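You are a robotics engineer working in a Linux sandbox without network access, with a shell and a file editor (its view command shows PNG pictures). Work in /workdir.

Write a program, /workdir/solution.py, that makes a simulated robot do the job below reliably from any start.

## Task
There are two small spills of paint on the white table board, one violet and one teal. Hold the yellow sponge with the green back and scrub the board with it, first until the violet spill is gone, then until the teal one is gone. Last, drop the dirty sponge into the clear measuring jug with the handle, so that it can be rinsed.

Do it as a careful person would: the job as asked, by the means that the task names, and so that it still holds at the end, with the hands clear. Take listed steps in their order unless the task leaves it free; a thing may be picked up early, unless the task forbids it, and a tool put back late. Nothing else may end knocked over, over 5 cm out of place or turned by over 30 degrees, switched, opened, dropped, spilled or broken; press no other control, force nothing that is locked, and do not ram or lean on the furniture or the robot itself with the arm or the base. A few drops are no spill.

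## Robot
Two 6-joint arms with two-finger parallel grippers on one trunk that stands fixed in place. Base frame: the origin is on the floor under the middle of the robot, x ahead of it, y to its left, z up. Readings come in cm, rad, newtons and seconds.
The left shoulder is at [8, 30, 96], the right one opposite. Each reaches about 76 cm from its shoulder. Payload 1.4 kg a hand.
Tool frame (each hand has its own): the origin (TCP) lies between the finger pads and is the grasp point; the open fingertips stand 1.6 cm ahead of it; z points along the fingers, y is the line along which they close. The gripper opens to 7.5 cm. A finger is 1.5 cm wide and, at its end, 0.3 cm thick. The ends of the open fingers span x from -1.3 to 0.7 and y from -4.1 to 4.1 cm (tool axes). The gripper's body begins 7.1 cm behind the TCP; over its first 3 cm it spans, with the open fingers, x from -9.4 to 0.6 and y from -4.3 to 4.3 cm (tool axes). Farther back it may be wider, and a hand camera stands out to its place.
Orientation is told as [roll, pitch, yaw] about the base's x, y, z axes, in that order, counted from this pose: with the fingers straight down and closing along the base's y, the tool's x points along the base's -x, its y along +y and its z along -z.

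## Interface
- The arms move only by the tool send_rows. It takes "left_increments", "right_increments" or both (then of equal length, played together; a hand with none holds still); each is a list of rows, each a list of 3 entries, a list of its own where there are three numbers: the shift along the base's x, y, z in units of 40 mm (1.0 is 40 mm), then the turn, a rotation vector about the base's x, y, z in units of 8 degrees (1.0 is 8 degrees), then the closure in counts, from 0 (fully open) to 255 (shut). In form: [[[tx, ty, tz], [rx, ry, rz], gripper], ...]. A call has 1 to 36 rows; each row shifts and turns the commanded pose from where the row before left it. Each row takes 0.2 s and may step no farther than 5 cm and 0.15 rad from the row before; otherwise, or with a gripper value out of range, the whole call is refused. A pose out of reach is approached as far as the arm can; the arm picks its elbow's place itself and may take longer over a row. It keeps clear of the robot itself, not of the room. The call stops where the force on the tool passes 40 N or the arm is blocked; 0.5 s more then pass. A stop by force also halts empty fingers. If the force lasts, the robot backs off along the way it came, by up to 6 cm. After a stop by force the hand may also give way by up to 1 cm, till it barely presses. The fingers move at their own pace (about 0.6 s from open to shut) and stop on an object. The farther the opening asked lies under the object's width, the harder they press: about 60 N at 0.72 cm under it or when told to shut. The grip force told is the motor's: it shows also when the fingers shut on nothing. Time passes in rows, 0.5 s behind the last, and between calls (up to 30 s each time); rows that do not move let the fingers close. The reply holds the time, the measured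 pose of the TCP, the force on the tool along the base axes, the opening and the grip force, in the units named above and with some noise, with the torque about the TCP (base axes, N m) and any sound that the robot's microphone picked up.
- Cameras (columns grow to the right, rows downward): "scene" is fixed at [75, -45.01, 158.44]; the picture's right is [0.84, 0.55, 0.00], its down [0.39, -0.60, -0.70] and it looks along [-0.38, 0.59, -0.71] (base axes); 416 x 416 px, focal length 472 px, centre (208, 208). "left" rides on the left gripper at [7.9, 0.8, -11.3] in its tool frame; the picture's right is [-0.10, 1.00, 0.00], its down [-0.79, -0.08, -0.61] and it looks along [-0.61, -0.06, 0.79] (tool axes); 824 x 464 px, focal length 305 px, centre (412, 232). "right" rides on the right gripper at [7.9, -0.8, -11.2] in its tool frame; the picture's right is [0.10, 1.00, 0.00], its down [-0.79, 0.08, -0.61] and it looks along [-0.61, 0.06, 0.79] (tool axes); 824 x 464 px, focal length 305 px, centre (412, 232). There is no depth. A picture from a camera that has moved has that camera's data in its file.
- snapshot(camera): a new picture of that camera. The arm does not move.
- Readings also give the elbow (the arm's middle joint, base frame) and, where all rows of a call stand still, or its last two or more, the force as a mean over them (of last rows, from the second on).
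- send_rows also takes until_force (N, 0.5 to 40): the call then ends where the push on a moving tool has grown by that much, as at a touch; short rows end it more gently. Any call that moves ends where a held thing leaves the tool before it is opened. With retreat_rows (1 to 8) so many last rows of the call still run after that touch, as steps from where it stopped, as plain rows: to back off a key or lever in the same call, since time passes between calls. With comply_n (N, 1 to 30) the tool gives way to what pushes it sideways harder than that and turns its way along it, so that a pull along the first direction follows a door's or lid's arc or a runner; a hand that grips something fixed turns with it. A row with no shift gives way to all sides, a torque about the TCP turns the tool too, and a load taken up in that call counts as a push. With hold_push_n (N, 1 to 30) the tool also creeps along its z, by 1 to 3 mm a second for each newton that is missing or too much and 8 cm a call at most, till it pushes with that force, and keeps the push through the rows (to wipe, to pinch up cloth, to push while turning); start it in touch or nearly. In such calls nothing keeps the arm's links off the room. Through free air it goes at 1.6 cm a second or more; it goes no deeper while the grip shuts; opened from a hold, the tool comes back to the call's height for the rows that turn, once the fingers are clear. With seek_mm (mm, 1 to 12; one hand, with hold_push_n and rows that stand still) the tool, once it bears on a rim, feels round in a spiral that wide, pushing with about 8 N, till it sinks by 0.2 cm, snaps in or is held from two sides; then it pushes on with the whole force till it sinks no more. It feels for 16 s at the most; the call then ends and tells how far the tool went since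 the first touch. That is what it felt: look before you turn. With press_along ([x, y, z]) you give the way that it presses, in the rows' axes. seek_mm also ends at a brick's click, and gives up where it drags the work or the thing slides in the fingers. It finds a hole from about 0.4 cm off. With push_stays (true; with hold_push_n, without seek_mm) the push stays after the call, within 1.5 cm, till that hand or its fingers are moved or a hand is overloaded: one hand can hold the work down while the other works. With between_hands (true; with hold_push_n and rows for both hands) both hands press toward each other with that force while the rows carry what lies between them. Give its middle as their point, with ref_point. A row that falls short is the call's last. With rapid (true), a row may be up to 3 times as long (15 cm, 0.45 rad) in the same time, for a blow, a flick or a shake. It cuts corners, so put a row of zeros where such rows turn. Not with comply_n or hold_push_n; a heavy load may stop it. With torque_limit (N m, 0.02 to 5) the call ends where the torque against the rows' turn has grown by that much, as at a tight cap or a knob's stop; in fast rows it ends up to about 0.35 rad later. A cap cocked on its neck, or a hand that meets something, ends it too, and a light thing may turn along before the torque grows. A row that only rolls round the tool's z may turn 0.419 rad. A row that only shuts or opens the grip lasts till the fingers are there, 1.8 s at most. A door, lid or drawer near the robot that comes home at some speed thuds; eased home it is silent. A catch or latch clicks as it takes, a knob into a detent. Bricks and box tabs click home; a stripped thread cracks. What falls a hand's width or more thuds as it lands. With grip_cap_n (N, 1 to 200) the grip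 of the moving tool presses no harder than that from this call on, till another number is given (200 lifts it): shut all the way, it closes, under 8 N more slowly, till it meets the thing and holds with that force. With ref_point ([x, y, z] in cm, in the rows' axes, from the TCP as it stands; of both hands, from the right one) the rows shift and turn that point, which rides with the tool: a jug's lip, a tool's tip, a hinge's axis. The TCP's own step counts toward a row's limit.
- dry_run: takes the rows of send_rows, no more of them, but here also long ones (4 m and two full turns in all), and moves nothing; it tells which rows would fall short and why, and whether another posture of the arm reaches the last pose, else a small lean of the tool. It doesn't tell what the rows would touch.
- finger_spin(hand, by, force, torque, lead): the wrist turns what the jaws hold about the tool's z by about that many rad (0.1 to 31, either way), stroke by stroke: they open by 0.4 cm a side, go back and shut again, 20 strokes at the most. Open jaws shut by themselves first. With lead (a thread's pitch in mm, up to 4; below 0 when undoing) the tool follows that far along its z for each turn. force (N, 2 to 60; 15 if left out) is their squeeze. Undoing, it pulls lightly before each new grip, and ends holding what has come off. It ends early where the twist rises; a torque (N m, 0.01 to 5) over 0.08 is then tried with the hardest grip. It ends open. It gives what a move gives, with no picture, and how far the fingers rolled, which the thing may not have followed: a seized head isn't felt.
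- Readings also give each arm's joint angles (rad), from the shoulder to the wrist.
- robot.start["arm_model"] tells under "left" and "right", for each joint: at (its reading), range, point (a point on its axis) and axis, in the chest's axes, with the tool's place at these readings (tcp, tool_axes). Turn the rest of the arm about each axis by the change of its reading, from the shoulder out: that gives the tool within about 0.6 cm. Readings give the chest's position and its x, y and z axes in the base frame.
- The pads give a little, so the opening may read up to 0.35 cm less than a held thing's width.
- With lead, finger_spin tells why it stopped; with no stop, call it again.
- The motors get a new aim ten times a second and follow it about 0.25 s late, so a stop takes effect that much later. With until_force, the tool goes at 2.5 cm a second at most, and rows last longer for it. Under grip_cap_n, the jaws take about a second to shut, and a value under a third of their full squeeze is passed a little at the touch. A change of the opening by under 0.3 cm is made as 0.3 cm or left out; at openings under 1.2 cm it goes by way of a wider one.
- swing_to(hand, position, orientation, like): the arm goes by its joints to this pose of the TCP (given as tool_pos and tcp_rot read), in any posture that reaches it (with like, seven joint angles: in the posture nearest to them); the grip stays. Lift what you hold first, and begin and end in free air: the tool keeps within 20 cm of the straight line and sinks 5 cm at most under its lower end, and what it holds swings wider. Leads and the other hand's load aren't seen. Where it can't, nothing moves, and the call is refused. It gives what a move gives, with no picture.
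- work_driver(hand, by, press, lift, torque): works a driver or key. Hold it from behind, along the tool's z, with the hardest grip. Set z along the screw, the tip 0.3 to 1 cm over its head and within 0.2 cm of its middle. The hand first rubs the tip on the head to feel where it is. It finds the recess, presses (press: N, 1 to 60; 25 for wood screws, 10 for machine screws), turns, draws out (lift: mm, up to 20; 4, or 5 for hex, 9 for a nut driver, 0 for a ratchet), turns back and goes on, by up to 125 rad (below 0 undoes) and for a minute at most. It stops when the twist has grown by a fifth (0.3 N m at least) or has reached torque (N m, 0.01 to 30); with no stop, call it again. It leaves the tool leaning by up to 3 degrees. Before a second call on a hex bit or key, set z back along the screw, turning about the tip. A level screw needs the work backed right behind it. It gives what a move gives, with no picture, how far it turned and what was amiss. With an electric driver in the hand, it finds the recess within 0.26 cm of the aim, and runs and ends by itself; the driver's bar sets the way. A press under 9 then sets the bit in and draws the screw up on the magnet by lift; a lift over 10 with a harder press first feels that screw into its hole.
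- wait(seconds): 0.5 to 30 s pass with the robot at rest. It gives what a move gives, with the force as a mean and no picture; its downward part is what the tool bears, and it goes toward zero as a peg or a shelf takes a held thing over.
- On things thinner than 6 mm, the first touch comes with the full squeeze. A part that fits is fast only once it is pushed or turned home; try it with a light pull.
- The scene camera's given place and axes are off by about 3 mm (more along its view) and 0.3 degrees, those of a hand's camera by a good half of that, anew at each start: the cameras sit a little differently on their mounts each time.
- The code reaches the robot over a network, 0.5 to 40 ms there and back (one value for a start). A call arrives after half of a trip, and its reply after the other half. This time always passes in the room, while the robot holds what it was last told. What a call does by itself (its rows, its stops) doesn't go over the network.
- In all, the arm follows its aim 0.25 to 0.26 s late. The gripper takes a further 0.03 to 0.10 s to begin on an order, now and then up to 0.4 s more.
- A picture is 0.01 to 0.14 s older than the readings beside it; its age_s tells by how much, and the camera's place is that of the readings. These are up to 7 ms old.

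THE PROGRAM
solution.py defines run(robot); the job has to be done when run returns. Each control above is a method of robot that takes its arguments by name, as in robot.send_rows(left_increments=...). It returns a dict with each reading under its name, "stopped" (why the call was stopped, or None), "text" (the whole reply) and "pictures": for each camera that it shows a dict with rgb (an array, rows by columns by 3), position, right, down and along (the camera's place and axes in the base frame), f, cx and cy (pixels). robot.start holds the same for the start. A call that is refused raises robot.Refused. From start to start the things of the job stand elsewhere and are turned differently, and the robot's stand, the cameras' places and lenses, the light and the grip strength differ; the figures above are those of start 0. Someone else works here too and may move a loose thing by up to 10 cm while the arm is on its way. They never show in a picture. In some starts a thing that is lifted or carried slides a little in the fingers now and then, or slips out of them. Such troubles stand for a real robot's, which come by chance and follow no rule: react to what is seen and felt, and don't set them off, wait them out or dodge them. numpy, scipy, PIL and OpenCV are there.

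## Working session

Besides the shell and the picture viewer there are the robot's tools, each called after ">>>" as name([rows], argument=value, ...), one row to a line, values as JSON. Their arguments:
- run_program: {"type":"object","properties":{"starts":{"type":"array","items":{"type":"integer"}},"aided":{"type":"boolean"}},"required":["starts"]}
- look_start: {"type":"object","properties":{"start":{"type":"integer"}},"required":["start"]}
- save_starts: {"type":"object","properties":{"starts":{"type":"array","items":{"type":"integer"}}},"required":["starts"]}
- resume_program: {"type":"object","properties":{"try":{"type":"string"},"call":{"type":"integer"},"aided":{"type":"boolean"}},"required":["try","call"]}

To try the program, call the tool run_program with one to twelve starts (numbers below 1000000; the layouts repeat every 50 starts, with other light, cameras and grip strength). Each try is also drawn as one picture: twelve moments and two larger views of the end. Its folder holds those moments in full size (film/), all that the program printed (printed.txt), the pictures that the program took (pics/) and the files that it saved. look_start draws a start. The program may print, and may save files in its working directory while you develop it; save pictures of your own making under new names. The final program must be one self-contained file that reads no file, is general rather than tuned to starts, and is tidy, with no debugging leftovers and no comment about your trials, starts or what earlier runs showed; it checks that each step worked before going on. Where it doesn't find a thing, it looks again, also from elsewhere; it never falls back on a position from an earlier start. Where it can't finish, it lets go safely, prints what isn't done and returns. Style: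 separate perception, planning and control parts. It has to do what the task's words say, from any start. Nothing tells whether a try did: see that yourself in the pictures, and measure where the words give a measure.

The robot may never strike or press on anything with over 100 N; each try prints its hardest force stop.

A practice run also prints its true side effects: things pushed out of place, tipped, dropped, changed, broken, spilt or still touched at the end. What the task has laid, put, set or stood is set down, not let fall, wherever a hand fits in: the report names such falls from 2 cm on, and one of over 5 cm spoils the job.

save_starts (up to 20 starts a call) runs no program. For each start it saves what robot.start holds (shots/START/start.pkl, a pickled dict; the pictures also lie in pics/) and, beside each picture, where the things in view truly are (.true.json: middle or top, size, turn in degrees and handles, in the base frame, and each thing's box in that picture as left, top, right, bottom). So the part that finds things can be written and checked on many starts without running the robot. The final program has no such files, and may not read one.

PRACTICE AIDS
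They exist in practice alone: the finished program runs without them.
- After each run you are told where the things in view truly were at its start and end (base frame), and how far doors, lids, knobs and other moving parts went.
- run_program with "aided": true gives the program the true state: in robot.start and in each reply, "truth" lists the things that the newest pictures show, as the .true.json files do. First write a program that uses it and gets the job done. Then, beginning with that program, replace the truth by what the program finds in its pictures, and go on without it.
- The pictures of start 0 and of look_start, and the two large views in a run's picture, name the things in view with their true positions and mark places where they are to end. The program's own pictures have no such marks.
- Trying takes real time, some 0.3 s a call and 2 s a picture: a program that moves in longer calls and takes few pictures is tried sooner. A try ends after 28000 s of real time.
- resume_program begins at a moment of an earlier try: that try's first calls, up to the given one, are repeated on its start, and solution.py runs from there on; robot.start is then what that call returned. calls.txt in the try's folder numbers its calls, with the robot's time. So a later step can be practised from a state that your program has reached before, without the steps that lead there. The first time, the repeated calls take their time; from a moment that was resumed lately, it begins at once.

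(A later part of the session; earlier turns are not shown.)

View /workdir/tmp/m_a.png

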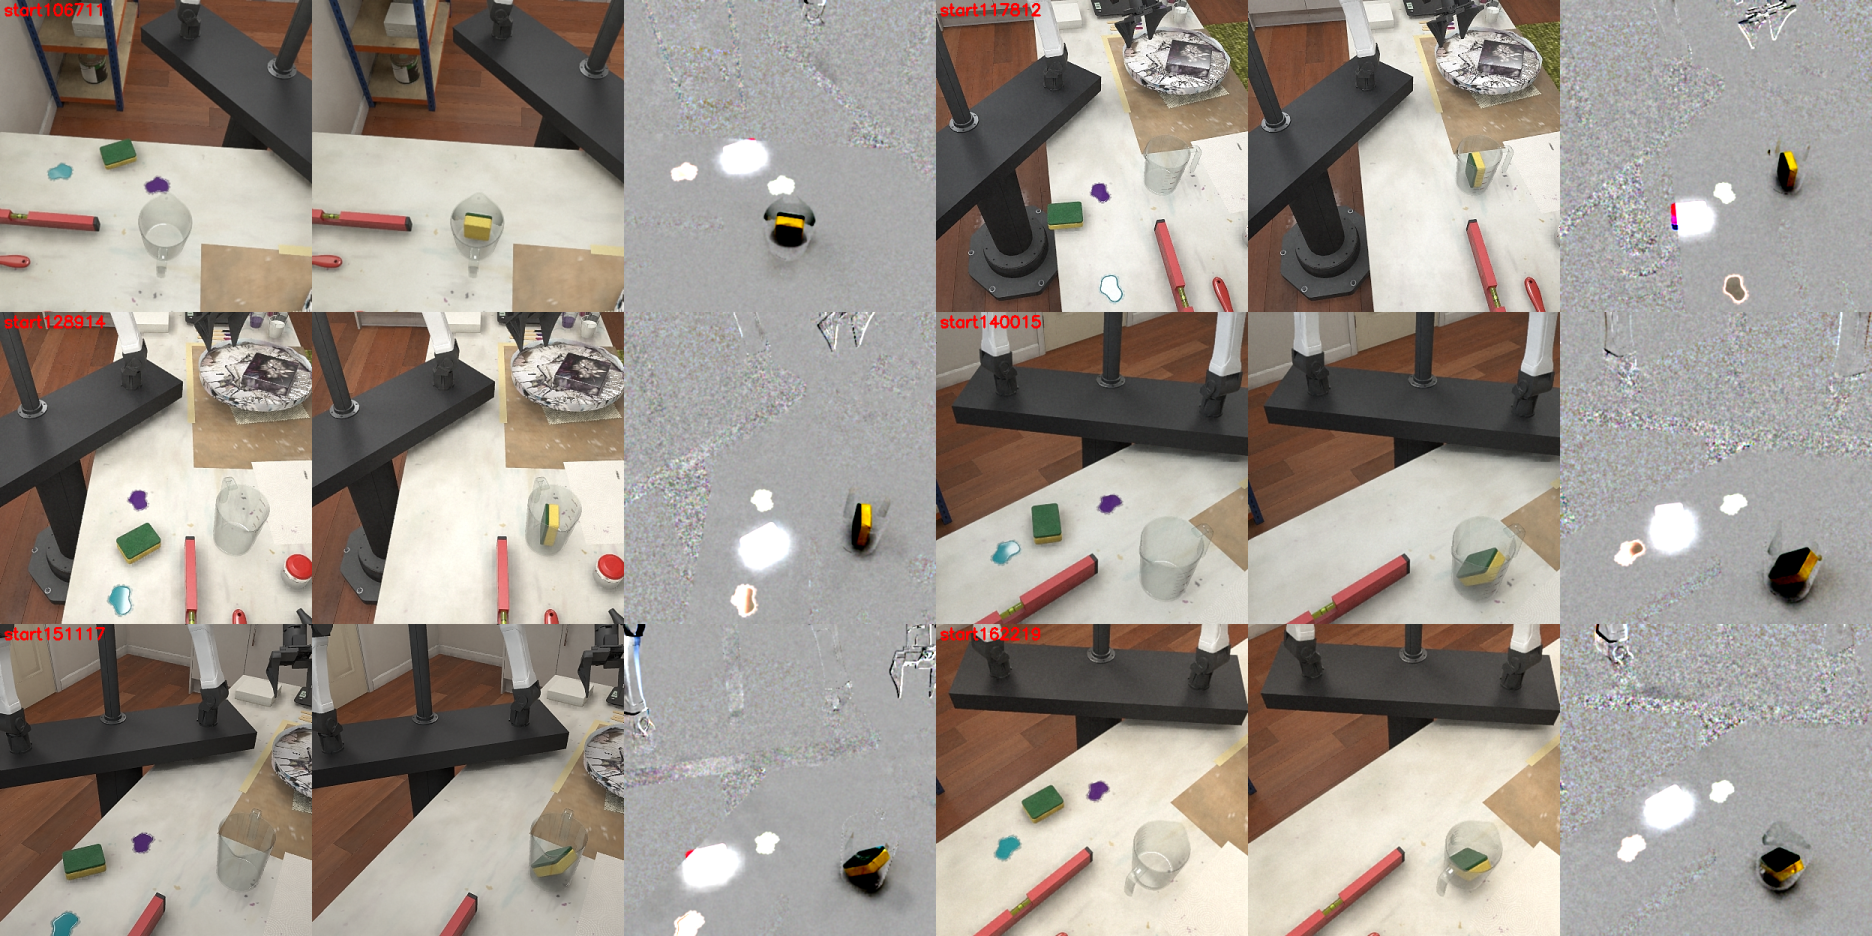

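View /workdir/tmp/m_b.png

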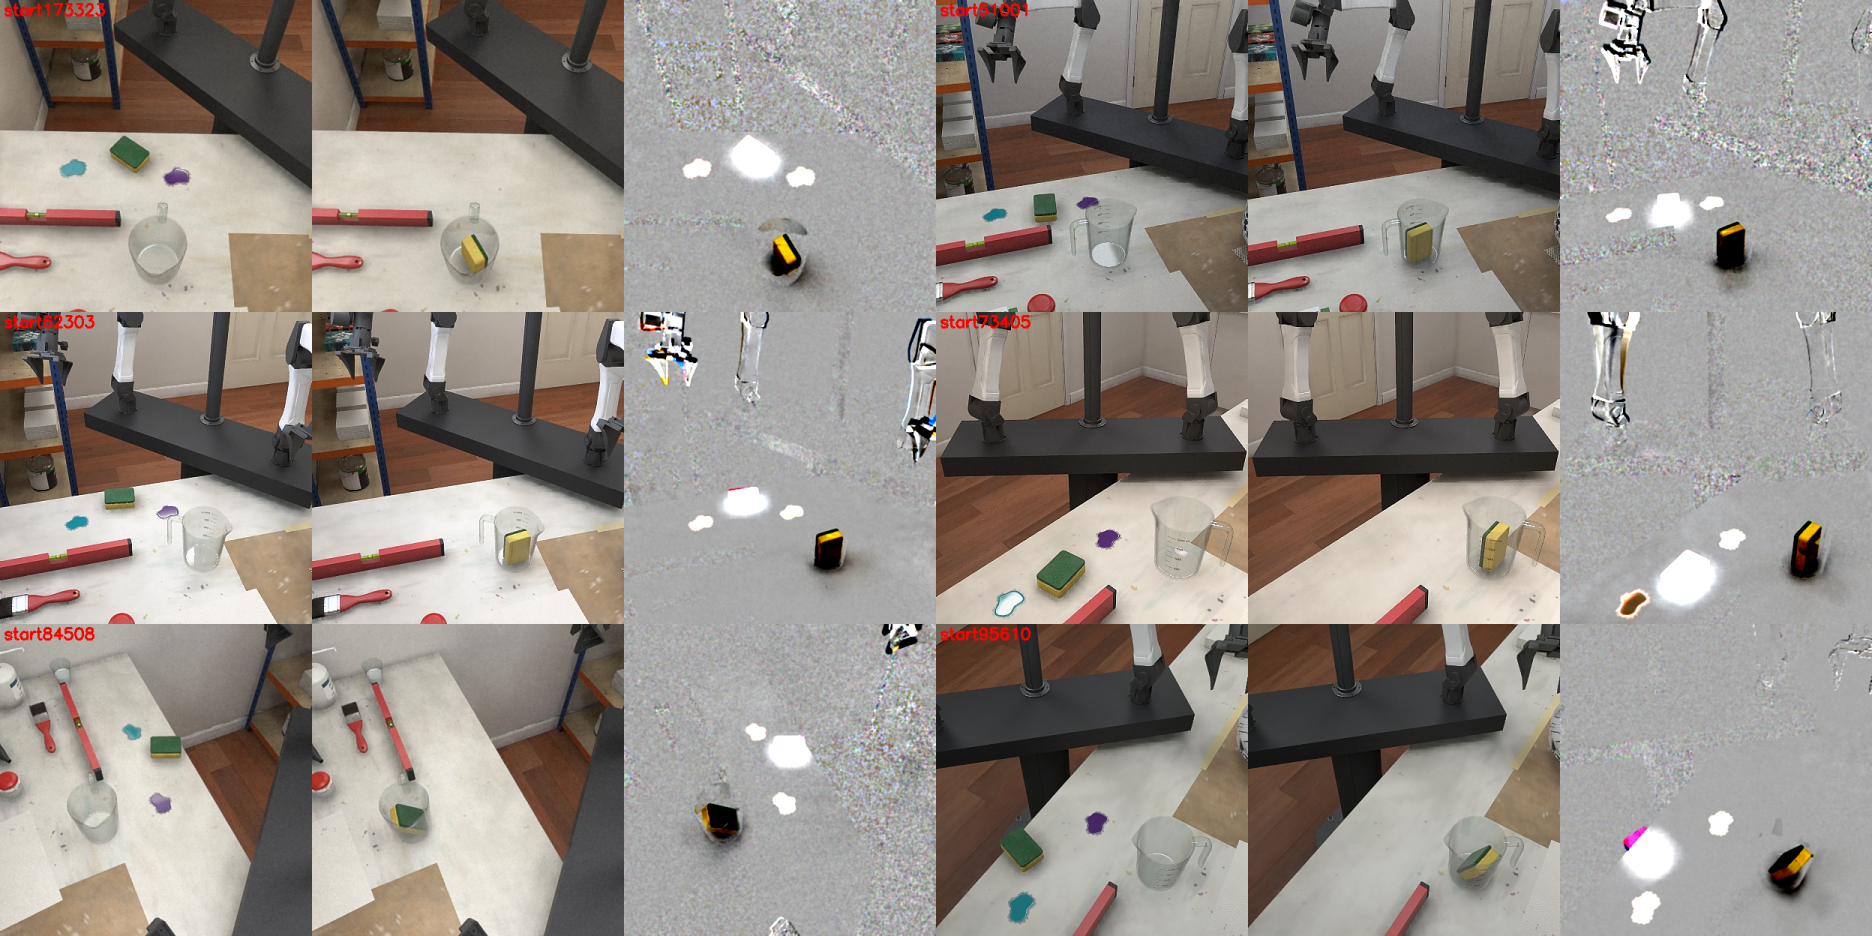

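>>> run_program(starts=[204020,215125,226227,237304,248409,259535,270640,281722,292821,303926,315029,326177])

```text
start 204020: the program ran to its end; ended at 209 s after 132 calls; force stops 0; side effects: none; picture: runs/039_start204020/film.png
truly, at the start (base frame, cm): sponge middle [30.1, -1.9, 77.6]; measuring jug middle [56.7, 17.7, 83.2], turned -111.0 degrees; spirit level middle [53.5, -21.0, 78.6], turned -90.0 degrees; cup of varnish middle [52.0, -48.0, 79.6], turned -90.0 degrees; flat brush middle [64.0, -28.0, 76.8], turned -90.0 degrees; jug of pouring medium middle [72.0, -46.0, 83.3], turned -90.0 degrees; paint blower middle [80.5, -24.1, 78.5], turned -62.0 degrees; dial middle [78.0, -8.0, 80.8], turned to 0.0 degrees (shut 0.0, open 355.0)
truly, at the end (base frame, cm): sponge middle [58.2, 19.4, 81.2]; measuring jug middle [56.7, 17.7, 83.2], turned -111.0 degrees; cup of varnish middle [52.0, -48.0, 79.6], turned -90.0 degrees; spirit level middle [53.5, -21.0, 78.6], turned -90.0 degrees; medium pump middle [70.1, -46.0, 93.9], slid to -0.0 (shut 0.0, open 1.3)
truly, parts that move: dial turns from 0 (shut) to 355 (open) degrees: 0 at the start, 0 to 0 on the way, 0 at the end; medium pump slides from 0 (shut) to 13 (open) mm: -0 at the start, -0 to -0 on the way, -0 at the end; blower switch slides from 0 (shut) to 14 (open) mm: 0 at the start, 0 to 0 on the way, 0 at the end
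Both spills are gone and the sponge is in the jug.

start 215125: the program ran to its end; ended at 212 s after 129 calls; force stops 0; side effects: none; picture: runs/039_start215125/film.png
truly, at the start (base frame, cm): sponge middle [30.8, -4.0, 77.6]; measuring jug middle [62.9, 17.2, 83.2], turned -118.0 degrees; spirit level middle [53.5, -21.0, 78.6], turned -90.0 degrees; cup of varnish middle [52.0, -48.0, 79.6], turned -90.0 degrees; flat brush middle [64.0, -28.0, 76.8], turned -90.0 degrees; jug of pouring medium middle [72.0, -46.0, 83.3], turned -90.0 degrees; blower switch middle [82.0, -26.9, 81.4], slid to 0.0 (shut 0.0, open 1.4); paint blower middle [80.5, -24.1, 78.5], turned -62.0 degrees; dial middle [78.0, -8.0, 80.8], turned to 0.0 degrees (shut 0.0, open 355.0)
truly, at the end (base frame, cm): sponge middle [63.8, 18.4, 80.9]; measuring jug middle [63.0, 17.2, 83.2], turned -118.0 degrees; cup of varnish middle [52.0, -48.0, 79.6], turned -90.0 degrees; spirit level middle [53.5, -21.0, 78.6], turned -90.0 degrees; medium pump middle [70.1, -46.0, 93.9], slid to -0.0 (shut 0.0, open 1.3)
truly, parts that move: blower switch slides from 0 (shut) to 14 (open) mm: 0 at the start, 0 to 0 on the way, 0 at the end; dial turns from 0 (shut) to 355 (open) degrees: 0 at the start, 0 to 0 on the way, 0 at the end; medium pump slides from 0 (shut) to 13 (open) mm: -0 at the start, -0 to -0 on the way, -0 at the end; gas knob of the torch turns from 0 (shut) to 90 (open) degrees: 0 at the start, 0 to 0 on the way, 0 at the end; igniter of the torch slides from 0 (shut) to 4 (open) mm: -0 at the start, -0 to -0 on the way, -0 at the end
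Both spills are gone and the sponge is in the jug.

start 226227: the program ran to its end; ended at 193 s after 118 calls; force stops 0; side effects: none; picture: runs/039_start226227/film.png
truly, at the start (base frame, cm): sponge middle [24.2, -38.4, 77.6]; measuring jug middle [47.9, -16.3, 83.2], turned -22.0 degrees; spirit level middle [43.5, -56.0, 78.6], turned -90.0 degrees; paint tray middle [67.5, 30.0, 81.1], turned to 0.0 degrees (shut 0.0, open 360.0); turntable middle [67.2, 29.9, 77.9], turned -90.0 degrees; dial middle [68.0, -43.0, 80.8], turned to 0.0 degrees (shut 0.0, open 355.0); cream grip mat middle [69.8, 27.0, 76.2], turned -80.0 degrees; wet bloom painting middle [72.2, 27.7, 83.6], turned -115.0 degrees; timer middle [68.0, -43.0, 77.7], turned -90.0 degrees; flat brush middle [54.0, -63.0, 76.8], turned -90.0 degrees; magenta-tipped stir stick middle [56.5, 63.5, 76.1], turned -4.0 degrees; paper towel middle [77.7, -19.6, 76.0], its own corners [[62.7, -6.7, 76.1], [64.9, -34.6, 76.0], [92.7, -32.4, 76.0], [90.5, -4.6, 76.1]], 100% lying open; violet-tipped stir stick middle [57.0, 66.5, 76.1], turned 2.0 degrees; black-tipped stir stick middle [56.0, 69.7, 76.1], turned -1.0 degrees
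truly, at the end (base frame, cm): sponge middle [45.8, -15.7, 81.1]; measuring jug middle [47.9, -16.3, 83.2], turned -22.0 degrees; spirit level middle [43.5, -56.0, 78.6], turned -90.0 degrees; flat brush middle [54.0, -63.0, 76.8], turned -90.0 degrees
truly, parts that move: paint tray turns from 0 (shut) to 360 (open) degrees: 0 at the start, 0 to 0 on the way, 0 at the end; dial turns from 0 (shut) to 355 (open) degrees: 0 at the start, 0 to 0 on the way, 0 at the end; medium pump slides from 0 (shut) to 13 (open) mm: -0 at the start, -0 to -0 on the way, -0 at the end; gas knob of the torch turns from 0 (shut) to 90 (open) degrees: 0 at the start, 0 to 0 on the way, 0 at the end
Both spills are gone and the sponge is in the jug.

start 237304: the program ran to its end; ended at 275 s after 166 calls; force stops 0; side effects: none; picture: runs/039_start237304/film.png
truly, at the start (base frame, cm): sponge middle [47.6, -8.8, 77.6]; measuring jug middle [47.2, 12.9, 83.2], turned -118.0 degrees; paper towel middle [68.8, 34.0, 76.0], its own corners [[49.1, 32.5, 76.1], [70.3, 14.4, 76.0], [88.4, 35.6, 76.0], [67.2, 53.7, 76.1]], 100% lying open; wet bloom painting middle [31.5, 63.5, 83.6], turned -70.0 degrees; spirit level middle [70.4, -15.9, 78.6], turned -45.0 degrees; cream grip mat middle [30.3, 61.4, 76.2], turned -35.0 degrees; paint tray middle [26.5, 61.9, 81.1], turned to 0.0 degrees (shut 0.0, open 360.0); dial middle [78.5, 10.6, 80.8], turned to 0.0 degrees (shut 0.0, open 355.0); timer middle [78.5, 10.6, 77.7], turned -45.0 degrees
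truly, at the end (base frame, cm): sponge middle [47.8, 15.2, 81.1]; measuring jug middle [47.2, 12.9, 83.2], turned -118.0 degrees; wet bloom painting middle [31.5, 63.5, 83.6], turned -70.0 degrees; paint tray middle [26.5, 61.9, 81.1], turned to 0.0 degrees (shut 0.0, open 360.0); cream grip mat middle [30.3, 61.4, 76.2], turned -35.0 degrees
truly, parts that move: paint tray turns from 0 (shut) to 360 (open) degrees: 0 at the start, 0 to 0 on the way, 0 at the end; dial turns from 0 (shut) to 355 (open) degrees: 0 at the start, 0 to 0 on the way, 0 at the end; gas knob of the torch turns from 0 (shut) to 90 (open) degrees: 0 at the start, 0 to 0 on the way, 0 at the end; igniter of the torch slides from 0 (shut) to 4 (open) mm: -0 at the start, -0 to -0 on the way, -0 at the end
Both spills are gone and the sponge is in the jug.

start 248409: the program ran to its end; ended at 278 s after 185 calls; force stops 0; side effects: none; picture: runs/039_start248409/film.png
truly, at the start (base frame, cm): sponge middle [47.2, -10.3, 77.6]; measuring jug middle [70.9, 15.6, 83.2], turned 136.0 degrees; paint tray middle [37.1, 65.5, 81.1], turned to 0.0 degrees (shut 0.0, open 360.0); cream grip mat middle [40.9, 65.0, 76.2], turned -35.0 degrees; paper towel middle [79.4, 37.6, 76.0], its own corners [[59.7, 36.0, 76.1], [80.9, 17.9, 76.0], [99.0, 39.1, 76.0], [77.8, 57.2, 76.1]], 100% lying open
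truly, at the end (base frame, cm): sponge middle [72.3, 14.5, 80.9]; measuring jug middle [70.9, 15.6, 83.2], turned 136.0 degrees; paint tray middle [37.1, 65.5, 81.1], turned to 0.0 degrees (shut 0.0, open 360.0); wet bloom painting middle [42.1, 67.0, 83.6], turned -70.0 degrees; turntable middle [37.0, 65.1, 77.9], turned -45.0 degrees; cream grip mat middle [40.9, 65.0, 76.2], turned -35.0 degrees
truly, parts that move: paint tray turns from 0 (shut) to 360 (open) degrees: 0 at the start, 0 to 0 on the way, 0 at the end; dial turns from 0 (shut) to 355 (open) degrees: 0 at the start, 0 to 0 on the way, 0 at the end; medium pump slides from 0 (shut) to 13 (open) mm: -0 at the start, -0 to -0 on the way, -0 at the end; gas knob of the torch turns from 0 (shut) to 90 (open) degrees: 0 at the start, 0 to 0 on the way, 0 at the end; spray cleaner trigger turns from 0 (shut) to 20 (open) degrees: -0 at the start, -0 to -0 on the way, -0 at the end
Setback: this hold does not reach the jug
Both spills are gone and the sponge is in the jug.

start 259535: the program ran to its end; ended at 208 s after 131 calls; force stops 0; side effects: none; picture: runs/039_start259535/film.png
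truly, at the start (base frame, cm): sponge middle [30.1, 5.0, 77.6]; measuring jug middle [60.2, 15.3, 83.2], turned -91.0 degrees; spirit level middle [53.5, -21.0, 78.6], turned -90.0 degrees; cup of varnish middle [52.0, -48.0, 79.6], turned -90.0 degrees; flat brush middle [64.0, -28.0, 76.8], turned -90.0 degrees; jug of pouring medium middle [72.0, -46.0, 83.3], turned -90.0 degrees; blower switch middle [82.0, -26.9, 81.4], slid to 0.0 (shut 0.0, open 1.4); paint blower middle [80.5, -24.1, 78.5], turned -62.0 degrees; dial middle [78.0, -8.0, 80.8], turned to 0.0 degrees (shut 0.0, open 355.0)
truly, at the end (base frame, cm): sponge middle [60.7, 16.1, 81.2]; measuring jug middle [60.2, 15.3, 83.2], turned -91.0 degrees; cup of varnish middle [52.0, -48.0, 79.6], turned -90.0 degrees; spirit level middle [53.5, -21.0, 78.6], turned -90.0 degrees; medium pump middle [70.1, -46.0, 93.9], slid to -0.0 (shut 0.0, open 1.3)
truly, parts that move: blower switch slides from 0 (shut) to 14 (open) mm: 0 at the start, 0 to 0 on the way, 0 at the end; dial turns from 0 (shut) to 355 (open) degrees: 0 at the start, 0 to 0 on the way, 0 at the end; medium pump slides from 0 (shut) to 13 (open) mm: -0 at the start, -0 to -0 on the way, -0 at the end; gas knob of the torch turns from 0 (shut) to 90 (open) degrees: 0 at the start, 0 to 0 on the way, 0 at the end; igniter of the torch slides from 0 (shut) to 4 (open) mm: -0 at the start, -0 to -0 on the way, -0 at the end
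Both spills are gone and the sponge is in the jug.

start 270640: the program ran to its end; ended at 209 s after 138 calls; force stops 0; side effects: none; picture: runs/039_start270640/film.png
truly, at the start (base frame, cm): sponge middle [57.4, -11.9, 77.6]; measuring jug middle [62.4, 18.5, 83.2], turned 104.0 degrees; paint tray middle [37.1, 65.5, 81.1], turned to 0.0 degrees (shut 0.0, open 360.0); cream grip mat middle [40.9, 65.0, 76.2], turned -35.0 degrees; wet bloom painting middle [42.1, 67.0, 83.6], turned -70.0 degrees; paper towel middle [79.4, 37.6, 76.0], its own corners [[59.7, 36.0, 76.1], [80.9, 17.9, 76.0], [99.0, 39.1, 76.0], [77.8, 57.2, 76.1]], 100% lying open
truly, at the end (base frame, cm): sponge middle [62.9, 17.1, 80.9]; measuring jug middle [62.4, 18.5, 83.2], turned 104.0 degrees; paint tray middle [37.1, 65.5, 81.1], turned to 0.0 degrees (shut 0.0, open 360.0); wet bloom painting middle [42.1, 67.0, 83.6], turned -70.0 degrees; turntable middle [37.0, 65.1, 77.9], turned -45.0 degrees; cream grip mat middle [40.9, 65.0, 76.2], turned -35.0 degrees
truly, parts that move: paint tray turns from 0 (shut) to 360 (open) degrees: 0 at the start, 0 to 0 on the way, 0 at the end; dial turns from 0 (shut) to 355 (open) degrees: 0 at the start, 0 to 0 on the way, 0 at the end; medium pump slides from 0 (shut) to 13 (open) mm: -0 at the start, -0 to -0 on the way, -0 at the end; gas knob of the torch turns from 0 (shut) to 90 (open) degrees: 0 at the start, 0 to 0 on the way, 0 at the end; spray cleaner trigger turns from 0 (shut) to 20 (open) degrees: -0 at the start, -0 to -0 on the way, -0 at the end; igniter of the torch slides from 0 (shut) to 4 (open) mm: -0 at the start, -0 to -0 on the way, -0 at the end
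Both spills are gone and the sponge is in the jug.

start 281722: the program ran to its end; ended at 205 s after 135 calls; force stops 0; side effects: none; picture: runs/039_start281722/film.png
truly, at the start (base frame, cm): sponge middle [48.7, -17.3, 77.6]; measuring jug middle [49.0, 9.2, 83.2], turned 127.0 degrees; wet bloom painting middle [35.0, 60.0, 83.6], turned -70.0 degrees; paint tray middle [30.0, 58.4, 81.1], turned to 0.0 degrees (shut 0.0, open 360.0); cream grip mat middle [33.8, 57.9, 76.2], turned -35.0 degrees; paper towel middle [72.3, 30.5, 76.0], its own corners [[52.6, 29.0, 76.1], [73.9, 10.8, 76.0], [92.0, 32.1, 76.0], [70.8, 50.2, 76.1]], 100% lying open; spirit level middle [73.9, -19.4, 78.6], turned -45.0 degrees
truly, at the end (base frame, cm): sponge middle [49.9, 8.7, 81.1]; measuring jug middle [49.0, 9.2, 83.2], turned 127.0 degrees; wet bloom painting middle [35.0, 60.0, 83.6], turned -70.0 degrees; paint tray middle [30.0, 58.4, 81.1], turned to 0.0 degrees (shut 0.0, open 360.0); turntable middle [29.9, 58.1, 77.9], turned -45.0 degrees; cream grip mat middle [33.8, 57.9, 76.2], turned -35.0 degrees
truly, parts that move: paint tray turns from 0 (shut) to 360 (open) degrees: 0 at the start, 0 to 0 on the way, 0 at the end; dial turns from 0 (shut) to 355 (open) degrees: 0 at the start, 0 to 0 on the way, 0 at the end; gas knob of the torch turns from 0 (shut) to 90 (open) degrees: 0 at the start, 0 to 0 on the way, 0 at the end; igniter of the torch slides from 0 (shut) to 4 (open) mm: -0 at the start, -0 to -0 on the way, -0 at the end
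Both spills are gone and the sponge is in the jug.

start 292821: the program ran to its end; ended at 198 s after 127 calls; force stops 0; side effects: none; picture: runs/039_start292821/film.png
truly, at the start (base frame, cm): sponge middle [49.1, -12.3, 77.6]; measuring jug middle [62.6, 14.7, 83.2], turned -38.0 degrees; paper towel middle [72.3, 37.6, 76.0], its own corners [[52.6, 36.0, 76.1], [73.9, 17.9, 76.0], [92.0, 39.1, 76.0], [70.8, 57.2, 76.1]], 100% lying open; paint tray middle [30.0, 65.5, 81.1], turned to 0.0 degrees (shut 0.0, open 360.0); cream grip mat middle [33.8, 65.0, 76.2], turned -35.0 degrees; wet bloom painting middle [35.0, 67.0, 83.6], turned -70.0 degrees; spirit level middle [73.9, -12.4, 78.6], turned -45.0 degrees
truly, at the end (base frame, cm): sponge middle [61.7, 16.4, 81.2]; measuring jug middle [62.6, 14.7, 83.2], turned -38.0 degrees; wet bloom painting middle [35.0, 67.0, 83.6], turned -70.0 degrees; paint tray middle [30.0, 65.5, 81.1], turned to 0.0 degrees (shut 0.0, open 360.0); cream grip mat middle [33.8, 65.0, 76.2], turned -35.0 degrees
truly, parts that move: paint tray turns from 0 (shut) to 360 (open) degrees: 0 at the start, 0 to 0 on the way, 0 at the end; dial turns from 0 (shut) to 355 (open) degrees: 0 at the start, 0 to 0 on the way, 0 at the end; gas knob of the torch turns from 0 (shut) to 90 (open) degrees: 0 at the start, 0 to 0 on the way, 0 at the end; igniter of the torch slides from 0 (shut) to 4 (open) mm: -0 at the start, -0 to -0 on the way, -0 at the end; spray cleaner trigger turns from 0 (shut) to 20 (open) degrees: -0 at the start, -0 to -0 on the way, -0 at the end
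Both spills are gone and the sponge is in the jug.

start 303926: the program ran to its end; ended at 210 s after 136 calls; force stops 0; side effects: none; picture: runs/039_start303926/film.png
truly, at the start (base frame, cm): sponge middle [46.8, -11.0, 77.6]; measuring jug middle [56.3, 13.6, 83.2], turned 126.0 degrees; paper towel middle [72.3, 37.6, 76.0], its own corners [[52.6, 36.0, 76.1], [73.9, 17.9, 76.0], [92.0, 39.1, 76.0], [70.8, 57.2, 76.1]], 100% lying open; paint tray middle [30.0, 65.5, 81.1], turned to 0.0 degrees (shut 0.0, open 360.0); cream grip mat middle [33.8, 65.0, 76.2], turned -35.0 degrees; spirit level middle [73.9, -12.4, 78.6], turned -45.0 degrees
truly, at the end (base frame, cm): sponge middle [57.7, 12.4, 81.0]; measuring jug middle [56.3, 13.6, 83.2], turned 126.0 degrees; wet bloom painting middle [35.0, 67.0, 83.6], turned -70.0 degrees; paint tray middle [30.0, 65.5, 81.1], turned to 0.0 degrees (shut 0.0, open 360.0); turntable middle [29.9, 65.1, 77.9], turned -45.0 degrees; cream grip mat middle [33.8, 65.0, 76.2], turned -35.0 degrees
truly, parts that move: paint tray turns from 0 (shut) to 360 (open) degrees: 0 at the start, 0 to 0 on the way, 0 at the end; dial turns from 0 (shut) to 355 (open) degrees: 0 at the start, 0 to 0 on the way, 0 at the end; gas knob of the torch turns from 0 (shut) to 90 (open) degrees: 0 at the start, 0 to 0 on the way, 0 at the end; igniter of the torch slides from 0 (shut) to 4 (open) mm: -0 at the start, -0 to -0 on the way, -0 at the end; spray cleaner trigger turns from 0 (shut) to 20 (open) degrees: -0 at the start, -0 to -0 on the way, -0 at the end
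Both spills are gone and the sponge is in the jug.

start 315029: the program ran to its end; ended at 210 s after 129 calls; force stops 0; side effects: none; picture: runs/039_start315029/film.png
truly, at the start (base frame, cm): sponge middle [49.4, -10.7, 77.6]; measuring jug middle [46.2, 15.4, 83.2], turned 144.0 degrees; paper towel middle [72.3, 37.6, 76.0], its own corners [[52.6, 36.0, 76.1], [73.9, 17.9, 76.0], [92.0, 39.1, 76.0], [70.8, 57.2, 76.1]], 100% lying open; paint tray middle [30.0, 65.5, 81.1], turned to 0.0 degrees (shut 0.0, open 360.0); cream grip mat middle [33.8, 65.0, 76.2], turned -35.0 degrees; wet bloom painting middle [35.0, 67.0, 83.6], turned -70.0 degrees; spirit level middle [73.9, -12.4, 78.6], turned -45.0 degrees
truly, at the end (base frame, cm): sponge middle [47.4, 14.5, 81.1]; measuring jug middle [46.2, 15.4, 83.2], turned 144.0 degrees; wet bloom painting middle [35.0, 67.0, 83.6], turned -70.0 degrees; paint tray middle [30.0, 65.5, 81.1], turned to 0.0 degrees (shut 0.0, open 360.0); turntable middle [29.9, 65.1, 77.9], turned -45.0 degrees; cream grip mat middle [33.8, 65.0, 76.2], turned -35.0 degrees
truly, parts that move: paint tray turns from 0 (shut) to 360 (open) degrees: 0 at the start, 0 to 0 on the way, 0 at the end; dial turns from 0 (shut) to 355 (open) degrees: 0 at the start, 0 to 0 on the way, 0 at the end; medium pump slides from 0 (shut) to 13 (open) mm: -0 at the start, -0 to -0 on the way, -0 at the end; gas knob of the torch turns from 0 (shut) to 90 (open) degrees: 0 at the start, 0 to 0 on the way, 0 at the end
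Both spills are gone and the sponge is in the jug.

start 326177: the program ran to its end; ended at 488 s after 325 calls; force stops 0; side effects: none; picture: runs/039_start326177/film.png
truly, at the start (base frame, cm): sponge middle [24.2, -38.4, 77.6]; measuring jug middle [47.9, -16.3, 83.2], turned -22.0 degrees; spirit level middle [43.5, -56.0, 78.6], turned -90.0 degrees; paint tray middle [67.5, 30.0, 81.1], turned to 0.0 degrees (shut 0.0, open 360.0); turntable middle [67.2, 29.9, 77.9], turned -90.0 degrees; dial middle [68.0, -43.0, 80.8], turned to 0.0 degrees (shut 0.0, open 355.0); cream grip mat middle [69.8, 27.0, 76.2], turned -80.0 degrees; wet bloom painting middle [72.2, 27.7, 83.6], turned -115.0 degrees; timer middle [68.0, -43.0, 77.7], turned -90.0 degrees; flat brush middle [54.0, -63.0, 76.8], turned -90.0 degrees; magenta-tipped stir stick middle [56.5, 63.5, 76.1], turned -4.0 degrees; paper towel middle [77.7, -19.6, 76.0], its own corners [[62.7, -6.7, 76.1], [64.9, -34.6, 76.0], [92.7, -32.4, 76.0], [90.5, -4.6, 76.1]], 100% lying open; violet-tipped stir stick middle [57.0, 66.5, 76.1], turned 2.0 degrees; gas knob of the torch middle [80.6, -42.0, 89.0], turned to 0.0 degrees (shut 0.0, open 90.0); black-tipped stir stick middle [56.0, 69.7, 76.1], turned -1.0 degrees
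truly, at the end (base frame, cm): sponge middle [24.2, -38.4, 77.6]; measuring jug middle [47.9, -16.3, 83.2], turned -22.0 degrees; spirit level middle [43.5, -56.0, 78.6], turned -90.0 degrees; flat brush middle [54.0, -63.0, 76.8], turned -90.0 degrees
truly, parts that move: paint tray turns from 0 (shut) to 360 (open) degrees: 0 at the start, 0 to 0 on the way, 0 at the end; dial turns from 0 (shut) to 355 (open) degrees: 0 at the start, 0 to 0 on the way, 0 at the end; gas knob of the torch turns from 0 (shut) to 90 (open) degrees: 0 at the start, 0 to 0 on the way, 0 at the end
Setback: cannot find the teal spill
Setback: cannot find the teal spill
Setback: cannot find the teal spill
Setback: cannot find the teal spill
Setback: cannot find the teal spill
Setback: cannot find the teal spill
Setback: cannot find the teal spill
Setback: cannot find the teal spill
Setback: cannot find the teal spill
Setback: cannot find the teal spill
Setback: cannot find the teal spill
Setback: cannot find the teal spill
Setback: cannot find the teal spill
Setback: cannot find the teal spill
Setback: cannot find the teal spill
Setback: cannot find the teal spill
Not done: the violet spill is not seen to be gone; the teal spill is not seen to be gone; the sponge is not seen in the jug.
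```

```bash
cd /workdir && ls runs/039_start326177 runs/039_start326177/pics | head -60 && cat runs/039_start326177/printed.txt | head -30 && grep -n "def find_spill" -A60 src/b_perception.py
```

```text
runs/039_start326177:
calls.txt
film
film.png
pics
printed.txt
solution.py

runs/039_start326177/pics:
000_left.json
000_left.png
000_right.json
000_right.png
000_scene.json
000_scene.png
001_scene.json
001_scene.png
008_scene.json
008_scene.png
009_right.json
009_right.png
010_left.json
010_left.png
014_scene.json
014_scene.png
015_right.json
015_right.png
016_left.json
016_left.png
020_scene.json
020_scene.png
021_right.json
021_right.png
022_left.json
022_left.png
026_scene.json
026_scene.png
027_right.json
027_right.png
028_left.json
028_left.png
032_scene.json
032_scene.png
033_right.json
033_right.png
034_left.json
034_left.png
038_scene.json
038_scene.png
039_right.json
039_right.png
040_left.json
040_left.png
044_scene.json
044_scene.png
045_right.json
045_right.png
046_left.json
046_left.png
050_scene.json
Setback: cannot find the teal spill
Setback: cannot find the teal spill
Setback: cannot find the teal spill
Setback: cannot find the teal spill
Setback: cannot find the teal spill
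Setback: cannot find the teal spill
Setback: cannot find the teal spill
Setback: cannot find the teal spill
Setback: cannot find the teal spill
Setback: cannot find the teal spill
Setback: cannot find the teal spill
Setback: cannot find the teal spill
Setback: cannot find the teal spill
Setback: cannot find the teal spill
Setback: cannot find the teal spill
Setback: cannot find the teal spill
Not done: the violet spill is not seen to be gone; the teal spill is not seen to be gone; the sponge is not seen in the jug.
308:def find_spill(view, colour):
309-    """The puddle of that colour, or None. Unlike other things, it has bare board all round it.
310-
311-    Glare can whiten all but a puddle's edge, so the hull of the tinted pixels is taken.
312-    """
313-    grid = view.search_grid(MAP_STEP)
314-    board = view.board_map(grid)
315-    unseen = np.isnan(board[..., 0])
316-    board = np.nan_to_num(board)
317-    strength, white = tint(board, colour), is_white(board)
318-    tinted = (strength > 0.07) & (board.max(2) > -1.6)
319-    best, best_weight = None, 0.0
320-    for blob in blobs(grown(tinted, 4), 400):
321-        inside = filled_hull(blob & tinted)
322-        ring = grown(inside, 12) & ~grown(inside, 5) & ~unseen
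323-        area, whole = inside.sum() * MAP_STEP ** 2, not unseen[grown(inside, 3)].any()
324-        weight = np.minimum(strength[blob & tinted], 0.4).sum() * (3 if whole else 1)
325-        bare = ring.any() and white[ring].mean() > 0.88 and board[ring].mean(1).std() < 0.14
326-        if bare and 6 < area < 70 and weight > best_weight:
327-            centre = grid[inside].mean(0)
328-            radius = np.linalg.norm(grid[inside] - centre, axis=1).max()
329-            if radius < 6.5:
330-                best, best_weight = Spill(centre, radius, whole), weight
331-    return best
332-
333-
334-def smooth_known(values, known, sigma):
335-    weight = cv2.GaussianBlur(known.astype(np.float32), (0, 0), sigma) + 1e-6
336-    total = cv2.GaussianBlur(np.where(known[..., None], values, 0).astype(np.float32), (0, 0), sigma)
337-    return total / weight[..., None]
338-
339-
340-def paint_left(before, after, spill, colour, grid):
341-    """Masks on the grid: where paint or a smear is left, and where that could be judged.
342-
343-    The board is compared with a picture from before the scrubbing, with the puddle painted
344-    out, so that old stains and shadows do not count.
345-    """
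346-    old, new = before.board_map(grid), after.board_map(grid)
347-    around = np.linalg.norm(grid - spill.centre, axis=-1) < spill.radius + 1.2
348-    bare = smooth_known(old, (old.min(2) > -0.9) & ~around, 1.5 / MAP_STEP)
349-    odd = around & ~(np.abs(old - bare).max(2) < 0.05)
350-    puddle = grown(sum(blobs(odd, 1.5 / MAP_STEP ** 2), np.zeros_like(odd)), 2)
351-    known = (old.min(2) > -0.9) & ~puddle
352-    judged = ~grown(np.isnan(new[..., 0]) | ~(known | puddle), 3)
353-    old = np.where(known[..., None], old, bare)
354-    new = cv2.GaussianBlur(np.where(np.isnan(new), old, new), (0, 0), 1.0)
355-    old = cv2.GaussianBlur(old, (0, 0), 1.0)
356-    new -= smooth_known(new - old, judged & (np.abs(new - old).max(2) < 0.3), 4.0 / MAP_STEP)
357-    slack = disc(int(0.6 / MAP_STEP))
358-    darker = cv2.erode(old.mean(2), slack) - new.mean(2)
359-    tinted = tint(new, colour) - cv2.dilate(tint(old, colour), slack)
360-    return judged & ((darker > 0.05) | (tinted > 0.05)), judged
361-
362-
363-def find_remains(befores, afters, spill, colour, jug):
364-    """What scrubbing has left, largest first, and which share of the spill's place was in sight."""
365-    grid = square_grid(spill.centre, 12.0, MAP_STEP)
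366-    distance = np.linalg.norm(grid - spill.centre, axis=-1)
367-    marks = seen = np.zeros(distance.shape, bool)
368-    for before, after in zip(befores, afters):
```

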